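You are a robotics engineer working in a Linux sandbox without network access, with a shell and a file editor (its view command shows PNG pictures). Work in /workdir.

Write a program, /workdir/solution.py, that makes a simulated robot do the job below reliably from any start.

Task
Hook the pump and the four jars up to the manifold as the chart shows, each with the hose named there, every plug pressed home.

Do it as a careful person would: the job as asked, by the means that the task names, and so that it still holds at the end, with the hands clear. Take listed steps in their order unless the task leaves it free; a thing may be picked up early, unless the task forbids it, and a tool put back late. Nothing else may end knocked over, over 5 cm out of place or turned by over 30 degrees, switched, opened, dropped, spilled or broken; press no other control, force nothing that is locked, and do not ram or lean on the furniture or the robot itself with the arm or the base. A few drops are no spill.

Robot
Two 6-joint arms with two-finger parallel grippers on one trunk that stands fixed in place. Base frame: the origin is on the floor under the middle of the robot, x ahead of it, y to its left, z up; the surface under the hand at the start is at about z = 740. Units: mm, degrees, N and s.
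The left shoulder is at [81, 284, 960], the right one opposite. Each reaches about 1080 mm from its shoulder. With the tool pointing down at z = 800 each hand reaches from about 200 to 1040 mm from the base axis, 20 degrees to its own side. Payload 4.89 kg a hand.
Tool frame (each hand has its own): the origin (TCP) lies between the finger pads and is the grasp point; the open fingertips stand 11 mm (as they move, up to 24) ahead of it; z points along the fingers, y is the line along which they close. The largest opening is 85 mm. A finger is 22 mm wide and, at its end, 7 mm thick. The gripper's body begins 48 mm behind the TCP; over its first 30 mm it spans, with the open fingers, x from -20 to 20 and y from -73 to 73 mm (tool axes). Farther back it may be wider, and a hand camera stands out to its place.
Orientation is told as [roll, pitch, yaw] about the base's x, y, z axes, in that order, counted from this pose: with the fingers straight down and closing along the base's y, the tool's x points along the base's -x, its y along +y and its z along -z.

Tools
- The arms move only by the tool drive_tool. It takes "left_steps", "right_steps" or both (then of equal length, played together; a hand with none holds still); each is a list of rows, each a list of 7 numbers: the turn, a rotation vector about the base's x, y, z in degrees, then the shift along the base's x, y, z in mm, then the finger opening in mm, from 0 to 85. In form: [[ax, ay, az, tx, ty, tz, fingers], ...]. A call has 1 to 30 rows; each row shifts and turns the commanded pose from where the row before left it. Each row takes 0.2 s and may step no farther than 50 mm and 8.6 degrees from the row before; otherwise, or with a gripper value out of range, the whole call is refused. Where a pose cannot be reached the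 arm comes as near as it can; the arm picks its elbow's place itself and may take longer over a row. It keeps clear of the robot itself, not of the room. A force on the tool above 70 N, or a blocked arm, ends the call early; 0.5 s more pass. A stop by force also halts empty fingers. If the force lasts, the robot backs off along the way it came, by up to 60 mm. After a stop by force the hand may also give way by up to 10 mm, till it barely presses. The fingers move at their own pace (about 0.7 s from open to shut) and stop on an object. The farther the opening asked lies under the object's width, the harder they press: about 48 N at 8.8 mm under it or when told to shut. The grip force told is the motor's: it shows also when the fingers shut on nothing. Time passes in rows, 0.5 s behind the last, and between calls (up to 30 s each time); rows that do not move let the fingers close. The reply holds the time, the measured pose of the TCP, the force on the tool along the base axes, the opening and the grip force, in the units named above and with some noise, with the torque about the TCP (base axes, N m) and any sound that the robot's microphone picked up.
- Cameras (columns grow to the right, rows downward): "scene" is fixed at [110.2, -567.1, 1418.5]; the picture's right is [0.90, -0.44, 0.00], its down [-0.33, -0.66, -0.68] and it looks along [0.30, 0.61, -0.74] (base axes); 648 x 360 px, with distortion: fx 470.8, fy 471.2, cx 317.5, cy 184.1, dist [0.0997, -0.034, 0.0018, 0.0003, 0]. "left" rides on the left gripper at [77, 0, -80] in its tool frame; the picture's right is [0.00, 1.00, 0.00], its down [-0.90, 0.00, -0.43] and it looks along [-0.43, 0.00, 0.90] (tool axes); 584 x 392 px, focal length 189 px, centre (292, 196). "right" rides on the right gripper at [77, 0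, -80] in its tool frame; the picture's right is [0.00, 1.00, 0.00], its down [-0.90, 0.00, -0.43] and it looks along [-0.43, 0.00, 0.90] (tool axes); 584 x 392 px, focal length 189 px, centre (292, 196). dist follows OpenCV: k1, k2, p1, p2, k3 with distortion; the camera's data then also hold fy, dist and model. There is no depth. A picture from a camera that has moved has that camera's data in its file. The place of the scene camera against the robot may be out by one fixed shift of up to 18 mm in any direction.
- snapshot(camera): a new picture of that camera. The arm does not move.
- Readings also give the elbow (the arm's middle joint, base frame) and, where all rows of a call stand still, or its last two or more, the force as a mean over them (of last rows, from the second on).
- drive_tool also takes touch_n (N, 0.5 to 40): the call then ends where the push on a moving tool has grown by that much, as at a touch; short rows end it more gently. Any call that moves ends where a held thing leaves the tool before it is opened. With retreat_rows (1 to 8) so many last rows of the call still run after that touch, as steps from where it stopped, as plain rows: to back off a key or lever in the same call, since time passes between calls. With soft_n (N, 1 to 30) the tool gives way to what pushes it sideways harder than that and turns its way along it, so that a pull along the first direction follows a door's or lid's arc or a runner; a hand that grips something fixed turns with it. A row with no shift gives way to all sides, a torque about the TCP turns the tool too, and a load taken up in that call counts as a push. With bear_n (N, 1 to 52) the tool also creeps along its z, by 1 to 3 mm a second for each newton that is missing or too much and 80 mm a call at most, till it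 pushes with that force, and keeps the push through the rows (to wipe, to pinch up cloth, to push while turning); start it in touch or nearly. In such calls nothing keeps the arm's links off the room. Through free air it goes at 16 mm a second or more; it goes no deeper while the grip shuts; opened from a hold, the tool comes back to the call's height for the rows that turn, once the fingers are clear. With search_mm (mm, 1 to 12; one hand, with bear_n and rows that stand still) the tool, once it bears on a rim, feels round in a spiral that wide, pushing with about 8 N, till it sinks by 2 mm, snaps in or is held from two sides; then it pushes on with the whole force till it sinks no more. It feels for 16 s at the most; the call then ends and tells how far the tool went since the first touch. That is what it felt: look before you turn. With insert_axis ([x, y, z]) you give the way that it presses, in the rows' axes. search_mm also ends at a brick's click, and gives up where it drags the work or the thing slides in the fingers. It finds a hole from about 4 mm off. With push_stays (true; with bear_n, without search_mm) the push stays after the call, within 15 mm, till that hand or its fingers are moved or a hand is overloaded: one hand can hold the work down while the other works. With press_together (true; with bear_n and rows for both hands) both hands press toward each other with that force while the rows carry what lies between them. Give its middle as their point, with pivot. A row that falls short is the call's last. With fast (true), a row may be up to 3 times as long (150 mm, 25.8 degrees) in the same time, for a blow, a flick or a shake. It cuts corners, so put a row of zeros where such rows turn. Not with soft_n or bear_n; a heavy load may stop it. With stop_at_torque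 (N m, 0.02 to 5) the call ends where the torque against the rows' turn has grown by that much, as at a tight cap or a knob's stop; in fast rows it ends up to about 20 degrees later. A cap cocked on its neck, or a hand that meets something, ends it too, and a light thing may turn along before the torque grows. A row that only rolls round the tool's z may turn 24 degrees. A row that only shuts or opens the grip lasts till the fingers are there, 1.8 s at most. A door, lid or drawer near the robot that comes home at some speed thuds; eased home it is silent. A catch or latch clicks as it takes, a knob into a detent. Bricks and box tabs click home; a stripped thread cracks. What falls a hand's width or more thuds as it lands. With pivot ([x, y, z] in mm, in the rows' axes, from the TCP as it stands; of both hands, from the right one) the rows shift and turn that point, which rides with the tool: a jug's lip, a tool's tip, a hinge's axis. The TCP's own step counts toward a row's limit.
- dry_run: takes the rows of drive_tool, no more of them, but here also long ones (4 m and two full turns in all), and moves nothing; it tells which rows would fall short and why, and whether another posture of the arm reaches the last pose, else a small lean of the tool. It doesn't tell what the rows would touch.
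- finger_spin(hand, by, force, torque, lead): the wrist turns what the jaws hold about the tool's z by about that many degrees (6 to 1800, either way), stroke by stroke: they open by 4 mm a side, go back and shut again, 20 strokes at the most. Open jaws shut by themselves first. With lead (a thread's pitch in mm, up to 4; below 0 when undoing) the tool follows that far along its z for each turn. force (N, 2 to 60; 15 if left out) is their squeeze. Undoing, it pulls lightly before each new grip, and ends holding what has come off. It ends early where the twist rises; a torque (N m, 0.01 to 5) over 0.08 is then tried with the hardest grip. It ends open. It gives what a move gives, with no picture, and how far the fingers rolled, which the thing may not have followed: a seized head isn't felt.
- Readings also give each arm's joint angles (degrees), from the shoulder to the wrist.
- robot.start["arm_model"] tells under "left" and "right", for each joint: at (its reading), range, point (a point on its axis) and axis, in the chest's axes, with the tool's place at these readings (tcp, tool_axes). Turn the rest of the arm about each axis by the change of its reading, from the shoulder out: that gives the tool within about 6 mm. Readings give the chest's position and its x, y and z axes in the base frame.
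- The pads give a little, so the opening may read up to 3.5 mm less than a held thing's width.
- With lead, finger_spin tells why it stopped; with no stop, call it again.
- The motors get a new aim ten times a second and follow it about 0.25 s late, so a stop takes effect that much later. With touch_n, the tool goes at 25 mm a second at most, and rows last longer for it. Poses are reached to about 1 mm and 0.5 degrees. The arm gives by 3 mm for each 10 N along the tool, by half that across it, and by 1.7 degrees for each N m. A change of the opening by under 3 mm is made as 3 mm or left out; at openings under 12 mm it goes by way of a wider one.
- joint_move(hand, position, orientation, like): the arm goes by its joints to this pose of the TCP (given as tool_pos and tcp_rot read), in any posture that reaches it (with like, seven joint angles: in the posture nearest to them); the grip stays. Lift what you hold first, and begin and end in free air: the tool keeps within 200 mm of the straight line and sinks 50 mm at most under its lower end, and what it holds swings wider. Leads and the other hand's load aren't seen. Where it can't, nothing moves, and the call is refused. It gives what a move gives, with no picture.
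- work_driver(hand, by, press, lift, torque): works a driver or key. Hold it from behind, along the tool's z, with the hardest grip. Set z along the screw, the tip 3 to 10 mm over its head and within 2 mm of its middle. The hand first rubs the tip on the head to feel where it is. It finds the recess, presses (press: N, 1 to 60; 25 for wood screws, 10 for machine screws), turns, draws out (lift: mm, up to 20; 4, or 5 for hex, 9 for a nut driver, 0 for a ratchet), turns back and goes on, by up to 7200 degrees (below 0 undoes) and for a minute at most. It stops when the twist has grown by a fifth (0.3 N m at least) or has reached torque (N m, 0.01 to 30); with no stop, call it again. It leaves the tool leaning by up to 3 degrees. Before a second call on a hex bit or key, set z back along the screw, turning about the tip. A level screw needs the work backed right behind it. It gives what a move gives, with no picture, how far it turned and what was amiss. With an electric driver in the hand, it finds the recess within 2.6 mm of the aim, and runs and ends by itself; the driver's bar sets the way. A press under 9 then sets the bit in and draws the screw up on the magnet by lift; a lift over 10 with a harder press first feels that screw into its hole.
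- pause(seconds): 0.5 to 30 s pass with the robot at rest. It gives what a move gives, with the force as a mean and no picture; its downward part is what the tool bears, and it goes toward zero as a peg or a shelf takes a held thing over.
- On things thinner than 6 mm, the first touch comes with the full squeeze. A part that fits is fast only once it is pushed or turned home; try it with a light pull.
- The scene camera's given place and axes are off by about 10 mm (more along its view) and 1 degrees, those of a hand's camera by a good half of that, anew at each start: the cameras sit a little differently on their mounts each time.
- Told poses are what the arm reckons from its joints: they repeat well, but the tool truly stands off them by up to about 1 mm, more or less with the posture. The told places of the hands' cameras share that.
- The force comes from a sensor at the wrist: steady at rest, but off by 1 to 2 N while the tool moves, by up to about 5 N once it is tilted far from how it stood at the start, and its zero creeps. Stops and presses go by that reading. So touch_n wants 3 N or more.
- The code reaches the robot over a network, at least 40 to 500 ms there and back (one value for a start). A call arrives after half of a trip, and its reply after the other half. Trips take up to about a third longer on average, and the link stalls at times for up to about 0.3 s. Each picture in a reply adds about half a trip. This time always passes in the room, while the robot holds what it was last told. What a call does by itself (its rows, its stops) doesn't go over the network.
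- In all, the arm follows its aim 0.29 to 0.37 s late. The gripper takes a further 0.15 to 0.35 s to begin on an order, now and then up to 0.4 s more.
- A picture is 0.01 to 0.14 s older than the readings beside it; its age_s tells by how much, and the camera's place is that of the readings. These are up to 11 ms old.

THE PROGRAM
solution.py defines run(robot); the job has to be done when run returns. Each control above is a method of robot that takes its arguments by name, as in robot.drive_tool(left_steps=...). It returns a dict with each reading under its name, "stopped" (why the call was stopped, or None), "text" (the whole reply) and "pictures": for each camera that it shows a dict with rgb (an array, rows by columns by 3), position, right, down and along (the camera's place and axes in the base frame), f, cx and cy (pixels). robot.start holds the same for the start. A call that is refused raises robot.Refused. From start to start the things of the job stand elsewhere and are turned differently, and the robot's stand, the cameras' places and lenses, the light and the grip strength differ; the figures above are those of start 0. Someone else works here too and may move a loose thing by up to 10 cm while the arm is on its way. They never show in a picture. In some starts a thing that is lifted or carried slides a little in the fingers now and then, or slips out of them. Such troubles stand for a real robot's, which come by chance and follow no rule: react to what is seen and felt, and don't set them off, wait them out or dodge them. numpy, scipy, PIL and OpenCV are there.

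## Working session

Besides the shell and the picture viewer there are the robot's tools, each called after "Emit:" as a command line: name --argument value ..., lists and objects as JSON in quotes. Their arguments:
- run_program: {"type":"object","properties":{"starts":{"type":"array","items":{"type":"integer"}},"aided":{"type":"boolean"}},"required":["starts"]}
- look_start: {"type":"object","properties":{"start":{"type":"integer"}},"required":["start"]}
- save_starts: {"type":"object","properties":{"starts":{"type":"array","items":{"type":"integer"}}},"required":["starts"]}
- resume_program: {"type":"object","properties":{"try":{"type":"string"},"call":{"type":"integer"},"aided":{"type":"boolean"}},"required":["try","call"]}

Start 0 reads:
time: 0.0
left_tool_pos: [520.0, 355.0, 1005.6]
left_tcp_rot: [0.0, 0.0, 0.0]
left_ft_force: [0.0, 0.0, 0.0]
left_moment: [0.0, 0.0, 0.0]
left_opening: 85.3
left_grasp_force: 0.0
left_joint angles: [-8.8, -3.0, 0.0, 113.4, 110.4, 90.0, -8.8]
left_elbow: [39.0, 410.0, 1384.2]
right_tool_pos: [553.0, -91.8, 1048.8]
right_tcp_rot: [0.0, 0.0, 0.0]
right_ft_force: [0.0, 0.0, 0.0]
right_moment: [0.0, 0.0, 0.0]
right_opening: 85.3
right_grasp_force: 0.0
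right_joint angles: [20.6, 12.7, 0.0, 89.6, 102.4, 90.0, 20.5]
right_elbow: [145.1, -381.1, 1374.8]
chest position: [0.2, -0.0, 959.9]
chest axes: [[1.0, 0.0, 0.0], [0.0, 1.0, 0.0], [0.0, 0.0, 1.0]]
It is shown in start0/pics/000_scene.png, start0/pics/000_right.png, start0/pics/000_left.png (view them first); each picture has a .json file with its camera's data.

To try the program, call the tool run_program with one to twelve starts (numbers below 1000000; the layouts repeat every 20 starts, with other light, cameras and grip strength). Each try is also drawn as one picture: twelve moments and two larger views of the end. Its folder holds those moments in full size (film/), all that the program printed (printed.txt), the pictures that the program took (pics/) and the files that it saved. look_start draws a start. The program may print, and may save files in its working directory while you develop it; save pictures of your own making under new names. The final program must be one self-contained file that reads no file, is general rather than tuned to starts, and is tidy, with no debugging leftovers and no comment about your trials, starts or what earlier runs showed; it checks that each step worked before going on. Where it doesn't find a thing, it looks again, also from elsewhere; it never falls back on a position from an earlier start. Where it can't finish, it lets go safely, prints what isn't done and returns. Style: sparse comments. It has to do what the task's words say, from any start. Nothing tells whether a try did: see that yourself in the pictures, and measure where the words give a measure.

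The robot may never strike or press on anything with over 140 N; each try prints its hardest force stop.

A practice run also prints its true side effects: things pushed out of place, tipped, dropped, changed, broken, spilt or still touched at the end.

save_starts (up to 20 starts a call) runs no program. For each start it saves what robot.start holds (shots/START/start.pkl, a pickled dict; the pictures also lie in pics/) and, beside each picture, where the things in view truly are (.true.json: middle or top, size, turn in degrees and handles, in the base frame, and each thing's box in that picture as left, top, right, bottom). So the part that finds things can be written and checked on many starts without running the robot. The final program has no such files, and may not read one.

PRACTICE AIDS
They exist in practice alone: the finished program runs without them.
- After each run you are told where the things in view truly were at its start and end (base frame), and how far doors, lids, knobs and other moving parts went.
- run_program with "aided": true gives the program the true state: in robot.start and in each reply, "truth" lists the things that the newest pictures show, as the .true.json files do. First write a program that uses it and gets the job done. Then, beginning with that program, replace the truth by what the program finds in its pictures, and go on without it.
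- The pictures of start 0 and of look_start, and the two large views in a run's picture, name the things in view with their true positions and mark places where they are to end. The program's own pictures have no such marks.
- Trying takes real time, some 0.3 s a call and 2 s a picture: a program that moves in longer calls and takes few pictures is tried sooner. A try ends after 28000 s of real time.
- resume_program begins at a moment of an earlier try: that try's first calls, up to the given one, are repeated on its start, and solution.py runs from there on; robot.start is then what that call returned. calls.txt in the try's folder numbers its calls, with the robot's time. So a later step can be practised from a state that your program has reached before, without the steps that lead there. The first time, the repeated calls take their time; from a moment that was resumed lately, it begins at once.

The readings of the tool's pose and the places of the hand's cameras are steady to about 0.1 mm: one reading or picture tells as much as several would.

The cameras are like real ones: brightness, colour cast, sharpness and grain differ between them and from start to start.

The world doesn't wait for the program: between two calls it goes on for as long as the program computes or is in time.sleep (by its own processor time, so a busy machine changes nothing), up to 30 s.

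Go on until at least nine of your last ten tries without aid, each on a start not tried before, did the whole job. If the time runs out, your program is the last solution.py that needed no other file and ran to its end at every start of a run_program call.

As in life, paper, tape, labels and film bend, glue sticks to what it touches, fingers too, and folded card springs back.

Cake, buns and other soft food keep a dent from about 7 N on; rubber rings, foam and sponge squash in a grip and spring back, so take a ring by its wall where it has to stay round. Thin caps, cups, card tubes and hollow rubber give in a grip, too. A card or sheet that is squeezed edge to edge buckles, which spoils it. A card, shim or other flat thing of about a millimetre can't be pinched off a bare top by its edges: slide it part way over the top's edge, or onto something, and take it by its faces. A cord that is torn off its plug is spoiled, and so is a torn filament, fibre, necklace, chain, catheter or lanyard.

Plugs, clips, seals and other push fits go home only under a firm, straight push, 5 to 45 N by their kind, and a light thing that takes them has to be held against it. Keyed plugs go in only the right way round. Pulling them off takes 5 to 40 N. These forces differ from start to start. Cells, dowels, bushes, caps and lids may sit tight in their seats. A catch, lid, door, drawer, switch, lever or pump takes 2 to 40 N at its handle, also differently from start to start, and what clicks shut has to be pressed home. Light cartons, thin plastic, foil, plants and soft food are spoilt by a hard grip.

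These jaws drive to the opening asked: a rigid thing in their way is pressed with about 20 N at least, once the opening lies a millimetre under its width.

```bash
cd /workdir; ls -laR . | head -50; cat start0/pics/*.json; nproc; python3 -c "import cv2, scipy, numpy; print(cv2.__version__, scipy.__version__, numpy.__version__)"
```

```text
.:
total 16
drwxr-xr-x  4 agent agent 4096 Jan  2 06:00 .
drwxr-xr-x 22 root  root  4096 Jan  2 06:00 ..
drwxr-xr-x  2 agent agent 4096 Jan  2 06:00 pics
drwxr-xr-x  3 agent agent 4096 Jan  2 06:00 start0

./pics:
total 8
drwxr-xr-x 2 agent agent 4096 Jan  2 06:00 .
drwxr-xr-x 4 agent agent 4096 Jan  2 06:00 ..

./start0:
total 12
drwxr-xr-x 3 agent agent 4096 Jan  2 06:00 .
drwxr-xr-x 4 agent agent 4096 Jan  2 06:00 ..
drwxr-xr-x 2 agent agent 4096 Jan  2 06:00 pics

./start0/pics:
total 972
drwxr-xr-x 2 agent agent   4096 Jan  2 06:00 .
drwxr-xr-x 3 agent agent   4096 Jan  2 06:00 ..
-rw-r--r-- 1 agent agent    194 Jan  1  1970 000_left.json
-rw-r--r-- 1 agent agent 295115 Jan  1  1970 000_left.png
-rw-r--r-- 1 agent agent    188 Jan  1  1970 000_right.json
-rw-r--r-- 1 agent agent 306800 Jan  1  1970 000_right.png
-rw-r--r-- 1 agent agent    274 Jan  1  1970 000_scene.json
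-rw-r--r-- 1 agent agent 368412 Jan  1  1970 000_scene.png
{"position": [442.4, 354.8, 1086.4], "right": [0.0012, 1.0, -0.0006], "down": [0.9034, -0.0009, 0.4288], "along": [0.4288, -0.0011, -0.9034], "f": 189.0, "cx": 292.0, "cy": 196.0, "age_s": 0.03}{"position": [475.5, -91.9, 1130.6], "right": [-0.0001, 1.0, -0.0], "down": [0.9031, 0.0001, 0.4294], "along": [0.4294, 0.0, -0.9031], "f": 189.0, "cx": 292.0, "cy": 196.0, "age_s": 0.036}{"position": [110.2, -567.1, 1418.5], "right": [0.8973, -0.4414, 0.0], "down": [-0.3254, -0.6614, -0.6758], "along": [0.2983, 0.6064, -0.7371], "f": 470.8, "cx": 317.5, "cy": 184.1, "fy": 471.2, "dist": [0.0997, -0.034, 0.0018, 0.0003, 0], "model": "radial", "age_s": 0.097}2
4.12.0 1.16.1 2.3.5
```

View /workdir/start0/pics/000_scene.png

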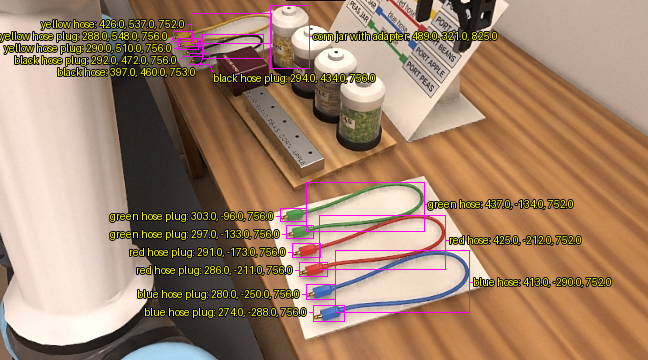

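View /workdir/start0/pics/000_right.png

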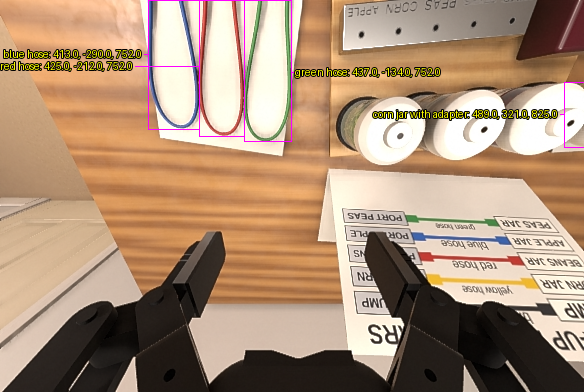

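View /workdir/start0/pics/000_left.png

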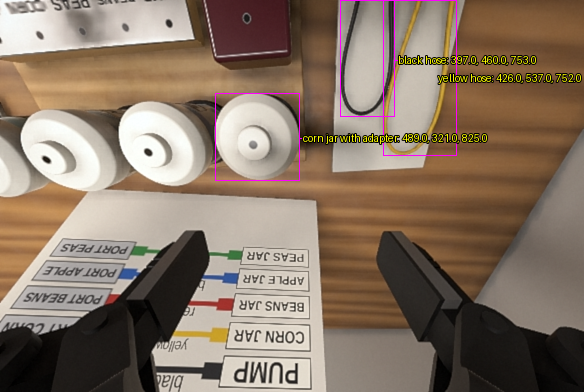

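Emit:
save_starts --starts '[0,1,2,3,4,5,6,7,8,9,10,11,12,13,14,15,16,17,18,19]'

```text
shots/0: start.pkl, pics/000_scene.true.json, pics/000_right.true.json, pics/000_left.true.json
shots/1: start.pkl, pics/000_scene.true.json, pics/000_right.true.json, pics/000_left.true.json
shots/2: start.pkl, pics/000_scene.true.json, pics/000_right.true.json, pics/000_left.true.json
shots/3: start.pkl, pics/000_scene.true.json, pics/000_right.true.json, pics/000_left.true.json
shots/4: start.pkl, pics/000_scene.true.json, pics/000_right.true.json, pics/000_left.true.json
shots/5: start.pkl, pics/000_scene.true.json, pics/000_right.true.json, pics/000_left.true.json
shots/6: start.pkl, pics/000_scene.true.json, pics/000_right.true.json, pics/000_left.true.json
shots/7: start.pkl, pics/000_scene.true.json, pics/000_right.true.json, pics/000_left.true.json
shots/8: start.pkl, pics/000_scene.true.json, pics/000_right.true.json, pics/000_left.true.json
shots/9: start.pkl, pics/000_scene.true.json, pics/000_right.true.json, pics/000_left.true.json
shots/10: start.pkl, pics/000_scene.true.json, pics/000_right.true.json, pics/000_left.true.json
shots/11: start.pkl, pics/000_scene.true.json, pics/000_right.true.json, pics/000_left.true.json
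shots/12: start.pkl, pics/000_scene.true.json, pics/000_right.true.json, pics/000_left.true.json
shots/13: start.pkl, pics/000_scene.true.json, pics/000_right.true.json, pics/000_left.true.json
shots/14: start.pkl, pics/000_scene.true.json, pics/000_right.true.json, pics/000_left.true.json
shots/15: start.pkl, pics/000_scene.true.json, pics/000_right.true.json, pics/000_left.true.json
shots/16: start.pkl, pics/000_scene.true.json, pics/000_right.true.json, pics/000_left.true.json
shots/17: start.pkl, pics/000_scene.true.json, pics/000_right.true.json, pics/000_left.true.json
shots/18: start.pkl, pics/000_scene.true.json, pics/000_right.true.json, pics/000_left.true.json
shots/19: start.pkl, pics/000_scene.true.json, pics/000_right.true.json, pics/000_left.true.json
```

```bash
cd /workdir; ls shots/0 shots/0/pics; for c in scene left right; do echo; cat shots/0/pics/000_$c.true.json; done; python3 -c "
import pickle
d=pickle.load(open('shots/0/start.pkl','rb'))
for k,v in d.items():
    if k!='pictures': print(k,':',v)
print({k:(v if k!='rgb' else v.shape) for k,v in d['pictures']['scene'].items()})
"
python3 -c "
import cv2,numpy as np
for n in range(4):
    ims=[cv2.resize(cv2.imread(f'shots/{i}/pics/000_scene.png'),(648,360)) for i in range(n*6,min(n*6+6,20))]
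    while len(ims)<6: ims.append(ims[0]*0)
    cv2.imwrite(f'/tmp/m{n}.png',np.vstack([np.hstack(ims[i:i+2]) for i in (0,2,4)]))
"
```

```text
shots/0:
pics
start.pkl

shots/0/pics:
000_left.json
000_left.png
000_left.true.json
000_right.json
000_right.png
000_right.true.json
000_scene.json
000_scene.png
000_scene.true.json

{"time_s": 0.0, "things": [{"name": "black hose", "centre": [397.0, 460.0, 753.0], "corners": [[316.0, 474.0, 756.0], [318.0, 436.0, 756.0], [457.0, 440.0, 751.0], [463.0, 479.0, 751.0]], "top_z": 756.0, "box": [202, 34, 263, 58]}, {"name": "black hose plug", "centre": [292.0, 472.0, 756.0], "size": [16.0, 18.0, 40.0], "yaw": 40.0, "tilt": 90, "foot_top_z": [748.0, 764.0], "box": [183, 46, 203, 56]}, {"name": "black hose plug", "centre": [294.0, 434.0, 756.0], "size": [16.0, 18.0, 40.0], "yaw": -34.0, "tilt": 90, "foot_top_z": [748.0, 764.0], "box": [189, 53, 209, 64]}, {"name": "yellow hose", "centre": [426.0, 537.0, 752.0], "corners": [[312.0, 550.0, 756.0], [314.0, 512.0, 756.0], [519.0, 519.0, 751.0], [516.0, 567.0, 751.0]], "top_z": 756.0, "box": [191, 13, 271, 43]}, {"name": "yellow hose plug", "centre": [288.0, 548.0, 756.0], "size": [16.0, 18.0, 40.0], "yaw": 17.0, "tilt": 90, "foot_top_z": [748.0, 764.0], "box": [173, 31, 192, 41]}, {"name": "yellow hose plug", "centre": [290.0, 510.0, 756.0], "size": [16.0, 18.0, 40.0], "yaw": -10.0, "tilt": 90, "foot_top_z": [748.0, 764.0], "box": [178, 38, 198, 49]}, {"name": "red hose", "centre": [425.0, -212.0, 752.0], "corners": [[309.0, -214.0, 756.0], [513.0, -249.0, 751.0], [526.0, -212.0, 751.0], [315.0, -176.0, 756.0]], "top_z": 756.0, "box": [319, 215, 445, 269]}, {"name": "red hose plug", "centre": [291.0, -173.0, 756.0], "size": [16.0, 18.0, 40.0], "yaw": 1.0, "tilt": 90, "foot_top_z": [748.0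, 764.0], "box": [292, 243, 320, 257]}, {"name": "red hose plug", "centre": [286.0, -211.0, 756.0], "size": [16.0, 18.0, 40.0], "yaw": -18.0, "tilt": 90, "foot_top_z": [748.0, 764.0], "box": [299, 262, 327, 276]}, {"name": "blue hose", "centre": [413.0, -290.0, 752.0], "corners": [[298.0, -291.0, 756.0], [500.0, -328.0, 751.0], [508.0, -281.0, 751.0], [303.0, -254.0, 756.0]], "top_z": 756.0, "box": [335, 250, 469, 312]}, {"name": "blue hose plug", "centre": [280.0, -250.0, 756.0], "size": [16.0, 18.0, 40.0], "yaw": 2.0, "tilt": 90, "foot_top_z": [748.0, 764.0], "box": [306, 284, 335, 299]}, {"name": "blue hose plug", "centre": [274.0, -288.0, 756.0], "size": [16.0, 18.0, 40.0], "yaw": -22.0, "tilt": 90, "foot_top_z": [748.0, 764.0], "box": [313, 305, 344, 321]}, {"name": "green hose", "centre": [437.0, -134.0, 752.0], "corners": [[321.0, -137.0, 756.0], [524.0, -170.0, 751.0], [531.0, -124.0, 751.0], [327.0, -99.0, 756.0]], "top_z": 756.0, "box": [306, 182, 424, 231]}, {"name": "green hose plug", "centre": [303.0, -96.0, 756.0], "size": [16.0, 18.0, 40.0], "yaw": 5.0, "tilt": 90, "foot_top_z": [748.0, 764.0], "box": [280, 208, 306, 221]}, {"name": "green hose plug", "centre": [297.0, -133.0, 756.0], "size": [16.0, 18.0, 40.0], "yaw": -19.0, "tilt": 90, "foot_top_z": [748.0, 764.0], "box": [286, 225, 313, 238]}, {"name": "corn jar with adapter", "centre": [489.0, 321.0, 825.0], "size": [84.0, 84.0, 142.0], "yaw": -86.0, "tilt": 0, "foot_top_z": [754.0, 896.0], "box": [270, 5, 309, 68]}]}
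{"time_s": 0.0, "things": [{"name": "black hose", "centre": [397.0, 460.0, 753.0], "corners": [[316.0, 474.0, 756.0], [318.0, 436.0, 756.0], [457.0, 440.0, 751.0], [463.0, 479.0, 751.0]], "top_z": 756.0, "box": [340, 0, 394, 116]}, {"name": "black hose plug", "centre": [292.0, 472.0, 756.0], "size": [16.0, 18.0, 40.0], "yaw": 40.0, "tilt": 90, "foot_top_z": [748.0, 764.0]}, {"name": "black hose plug", "centre": [294.0, 434.0, 756.0], "size": [16.0, 18.0, 40.0], "yaw": -34.0, "tilt": 90, "foot_top_z": [748.0, 764.0]}, {"name": "yellow hose", "centre": [426.0, 537.0, 752.0], "corners": [[312.0, 550.0, 756.0], [314.0, 512.0, 756.0], [519.0, 519.0, 751.0], [516.0, 567.0, 751.0]], "top_z": 756.0, "box": [383, 0, 456, 155]}, {"name": "yellow hose plug", "centre": [288.0, 548.0, 756.0], "size": [16.0, 18.0, 40.0], "yaw": 17.0, "tilt": 90, "foot_top_z": [748.0, 764.0]}, {"name": "yellow hose plug", "centre": [290.0, 510.0, 756.0], "size": [16.0, 18.0, 40.0], "yaw": -10.0, "tilt": 90, "foot_top_z": [748.0, 764.0]}, {"name": "red hose", "centre": [425.0, -212.0, 752.0], "corners": [[309.0, -214.0, 756.0], [513.0, -249.0, 751.0], [526.0, -212.0, 751.0], [315.0, -176.0, 756.0]], "top_z": 756.0}, {"name": "red hose plug", "centre": [291.0, -173.0, 756.0], "size": [16.0, 18.0, 40.0], "yaw": 1.0, "tilt": 90, "foot_top_z": [748.0, 764.0]}, {"name": "red hose plug", "centre": [286.0, -211.0, 756.0], "size": [16.0, 18.0, 40.0], "yaw": -18.0, "tilt": 90, "foot_top_z": [748.0, 764.0]}, {"name": "blue hose", "centre": [413.0, -290.0, 752.0], "corners": [[298.0, -291.0, 756.0], [500.0, -328.0, 751.0], [508.0, -281.0, 751.0], [303.0, -254.0, 756.0]], "top_z": 756.0}, {"name": "blue hose plug", "centre": [280.0, -250.0, 756.0], "size": [16.0, 18.0, 40.0], "yaw": 2.0, "tilt": 90, "foot_top_z": [748.0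, 764.0]}, {"name": "blue hose plug", "centre": [274.0, -288.0, 756.0], "size": [16.0, 18.0, 40.0], "yaw": -22.0, "tilt": 90, "foot_top_z": [748.0, 764.0]}, {"name": "green hose", "centre": [437.0, -134.0, 752.0], "corners": [[321.0, -137.0, 756.0], [524.0, -170.0, 751.0], [531.0, -124.0, 751.0], [327.0, -99.0, 756.0]], "top_z": 756.0}, {"name": "green hose plug", "centre": [303.0, -96.0, 756.0], "size": [16.0, 18.0, 40.0], "yaw": 5.0, "tilt": 90, "foot_top_z": [748.0, 764.0]}, {"name": "green hose plug", "centre": [297.0, -133.0, 756.0], "size": [16.0, 18.0, 40.0], "yaw": -19.0, "tilt": 90, "foot_top_z": [748.0, 764.0]}, {"name": "corn jar with adapter", "centre": [489.0, 321.0, 825.0], "size": [84.0, 84.0, 142.0], "yaw": -86.0, "tilt": 0, "foot_top_z": [754.0, 896.0], "box": [215, 93, 299, 180]}]}
{"time_s": 0.0, "things": [{"name": "black hose", "centre": [397.0, 460.0, 753.0], "corners": [[316.0, 474.0, 756.0], [318.0, 436.0, 756.0], [457.0, 440.0, 751.0], [463.0, 479.0, 751.0]], "top_z": 756.0}, {"name": "black hose plug", "centre": [292.0, 472.0, 756.0], "size": [16.0, 18.0, 40.0], "yaw": 40.0, "tilt": 90, "foot_top_z": [748.0, 764.0]}, {"name": "black hose plug", "centre": [294.0, 434.0, 756.0], "size": [16.0, 18.0, 40.0], "yaw": -34.0, "tilt": 90, "foot_top_z": [748.0, 764.0]}, {"name": "yellow hose", "centre": [426.0, 537.0, 752.0], "corners": [[312.0, 550.0, 756.0], [314.0, 512.0, 756.0], [519.0, 519.0, 751.0], [516.0, 567.0, 751.0]], "top_z": 756.0}, {"name": "yellow hose plug", "centre": [288.0, 548.0, 756.0], "size": [16.0, 18.0, 40.0], "yaw": 17.0, "tilt": 90, "foot_top_z": [748.0, 764.0]}, {"name": "yellow hose plug", "centre": [290.0, 510.0, 756.0], "size": [16.0, 18.0, 40.0], "yaw": -10.0, "tilt": 90, "foot_top_z": [748.0, 764.0]}, {"name": "red hose", "centre":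 [425.0, -212.0, 752.0], "corners": [[309.0, -214.0, 756.0], [513.0, -249.0, 751.0], [526.0, -212.0, 751.0], [315.0, -176.0, 756.0]], "top_z": 756.0, "box": [199, 0, 244, 136]}, {"name": "red hose plug", "centre": [291.0, -173.0, 756.0], "size": [16.0, 18.0, 40.0], "yaw": 1.0, "tilt": 90, "foot_top_z": [748.0, 764.0]}, {"name": "red hose plug", "centre": [286.0, -211.0, 756.0], "size": [16.0, 18.0, 40.0], "yaw": -18.0, "tilt": 90, "foot_top_z": [748.0, 764.0]}, {"name": "blue hose", "centre": [413.0, -290.0, 752.0], "corners": [[298.0, -291.0, 756.0], [500.0, -328.0, 751.0], [508.0, -281.0, 751.0], [303.0, -254.0, 756.0]], "top_z": 756.0, "box": [148, 0, 199, 129]}, {"name": "blue hose plug", "centre": [280.0, -250.0, 756.0], "size": [16.0, 18.0, 40.0], "yaw": 2.0, "tilt": 90, "foot_top_z": [748.0, 764.0]}, {"name": "blue hose plug", "centre": [274.0, -288.0, 756.0], "size": [16.0, 18.0, 40.0], "yaw": -22.0, "tilt": 90, "foot_top_z": [748.0, 764.0]}, {"name": "green hose", "centre": [437.0, -134.0, 752.0], "corners": [[321.0, -137.0, 756.0], [524.0, -170.0, 751.0], [531.0, -124.0, 751.0], [327.0, -99.0, 756.0]], "top_z": 756.0, "box": [244, 0, 291, 141]}, {"name": "green hose plug", "centre": [303.0, -96.0, 756.0], "size": [16.0, 18.0, 40.0], "yaw": 5.0, "tilt": 90, "foot_top_z": [748.0, 764.0]}, {"name": "green hose plug", "centre": [297.0, -133.0, 756.0], "size": [16.0, 18.0, 40.0], "yaw": -19.0, "tilt": 90, "foot_top_z": [748.0, 764.0]}, {"name": "corn jar with adapter", "centre": [489.0, 321.0, 825.0], "size": [84.0, 84.0, 142.0], "yaw": -86.0, "tilt": 0, "foot_top_z": [754.0, 896.0], "box": [564, 82, 584, 147]}]}stopped : None
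text : time: 0.0
left_tool_pos: [520.0, 355.0, 1005.6]
left_tcp_rot: [0.0, 0.0, 0.0]
left_ft_force: [0.0, 0.0, 0.0]
left_moment: [0.0, 0.0, 0.0]
left_opening: 85.3
left_grasp_force: 0.0
left_joint angles: [-8.8, -3.0, 0.0, 113.4, 110.4, 90.0, -8.8]
left_elbow: [39.0, 410.0, 1384.2]
right_tool_pos: [553.0, -91.8, 1048.8]
right_tcp_rot: [0.0, 0.0, 0.0]
right_ft_force: [0.0, 0.0, 0.0]
right_moment: [0.0, 0.0, 0.0]
right_opening: 85.3
right_grasp_force: 0.0
right_joint angles: [20.6, 12.7, 0.0, 89.6, 102.4, 90.0, 20.5]
right_elbow: [145.1, -381.1, 1374.8]
chest position: [0.2, -0.0, 959.9]
chest axes: [[1.0, 0.0, 0.0], [0.0, 1.0, 0.0], [0.0, 0.0, 1.0]]
time : 0.0
left_tool_pos : [520.0, 355.0, 1005.6]
left_tcp_rot : [0.0, 0.0, 0.0]
left_ft_force : [0.0, 0.0, 0.0]
left_moment : [0.0, 0.0, 0.0]
left_opening : 85.3
left_grasp_force : 0.0
left_joint angles : [-8.8, -3.0, 0.0, 113.4, 110.4, 90.0, -8.8]
left_elbow : [39.0, 410.0, 1384.2]
right_tool_pos : [553.0, -91.8, 1048.8]
right_tcp_rot : [0.0, 0.0, 0.0]
right_ft_force : [0.0, 0.0, 0.0]
right_moment : [0.0, 0.0, 0.0]
right_opening : 85.3
right_grasp_force : 0.0
right_joint angles : [20.6, 12.7, 0.0, 89.6, 102.4, 90.0, 20.5]
right_elbow : [145.1, -381.1, 1374.8]
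chest position : [0.2, -0.0, 959.9]
chest axes : [[1.0, 0.0, 0.0], [0.0, 1.0, 0.0], [0.0, 0.0, 1.0]]
arm_model : {'left': {'at': [-8.76, -3.02, 0.0, 113.43, 110.4, 89.97, -8.78], 'range': [[-170.0, 170.0], [-95.0, 112.0], [0.0, 0.0], [2.0, 164.0], [-66.0, 273.0], [-170.0, 170.0], [-175.0, 175.0]], 'point': [[60.0, 420.0, 0.0], [81.0, 283.6, 0.0], [81.0, 283.6, 0.0], [38.9, 409.7, 424.4], [402.0, 465.6, 287.7], [421.4, 340.1, 287.7], [520.2, 355.3, 187.7]], 'axis': [[0.0, 0.0, -1.0], [-0.1523, 0.9883, 0.0], [0.0, 0.0, 0.0], [-0.1523, 0.9883, 0.0], [0.1523, -0.9883, 0.0], [0.9883, 0.1523, -0.0003], [0.0002, 0.0006, 1.0]], 'slides': [False, False, False, False, False, False, False], 'tcp': [520.2, 355.2, 45.6], 'tool_axes': [[-1.0, 0.0003, 0.0002], [0.0003, 1.0, -0.0006], [-0.0002, -0.0006, -1.0]]}, 'right': {'at': [20.58, 12.73, 0.0, 89.62, 102.38, 90.0, 20.55], 'range': [[-170.0, 170.0], [-95.0, 112.0], [0.0, 0.0], [2.0, 164.0], [-66.0, 273.0], [-170.0, 170.0], [-175.0, 175.0]], 'point': [[60.0, -420.0, 0.0], [11.5, -290.8, 0.0], [11.5, -290.8, 0.0], [145.2, -380.5, 414.5], [503.7, -246.0, 330.7], [459.1, -127.1, 330.7], [552.8, -91.9, 230.7]], 'axis': [[0.0, 0.0, 1.0], [-0.3514, 0.9362, 0.0], [0.0, 0.0, 0.0], [-0.3514, 0.9362, 0.0], [0.3514, -0.9362, 0.0], [-0.9362, -0.3514, -0.0005], [0.0005, 0.0001, -1.0]], 'slides': [False, False, False, False, False, False, False], 'tcp': [552.8, -91.9, 88.7], 'tool_axes': [[-1.0, -0.0005, -0.0005], [-0.0005, 1.0, 0.0001], [0.0005, 0.0001, -1.0]]}}
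{'position': array([ 110.2, -567.1, 1418.5]), 'right': array([ 0.8973, -0.4414,  0.    ]), 'down': array([-0.3254, -0.6614, -0.6758]), 'along': array([ 0.2983,  0.6064, -0.7371]), 'f': 470.8, 'cx': 317.5, 'cy': 184.1, 'fy': 471.2, 'dist': array([ 0.0997, -0.034 ,  0.0018,  0.0003,  0.    ]), 'model': 'radial', 'age_s': 0.097, 'rgb': (360, 648, 3)}
```

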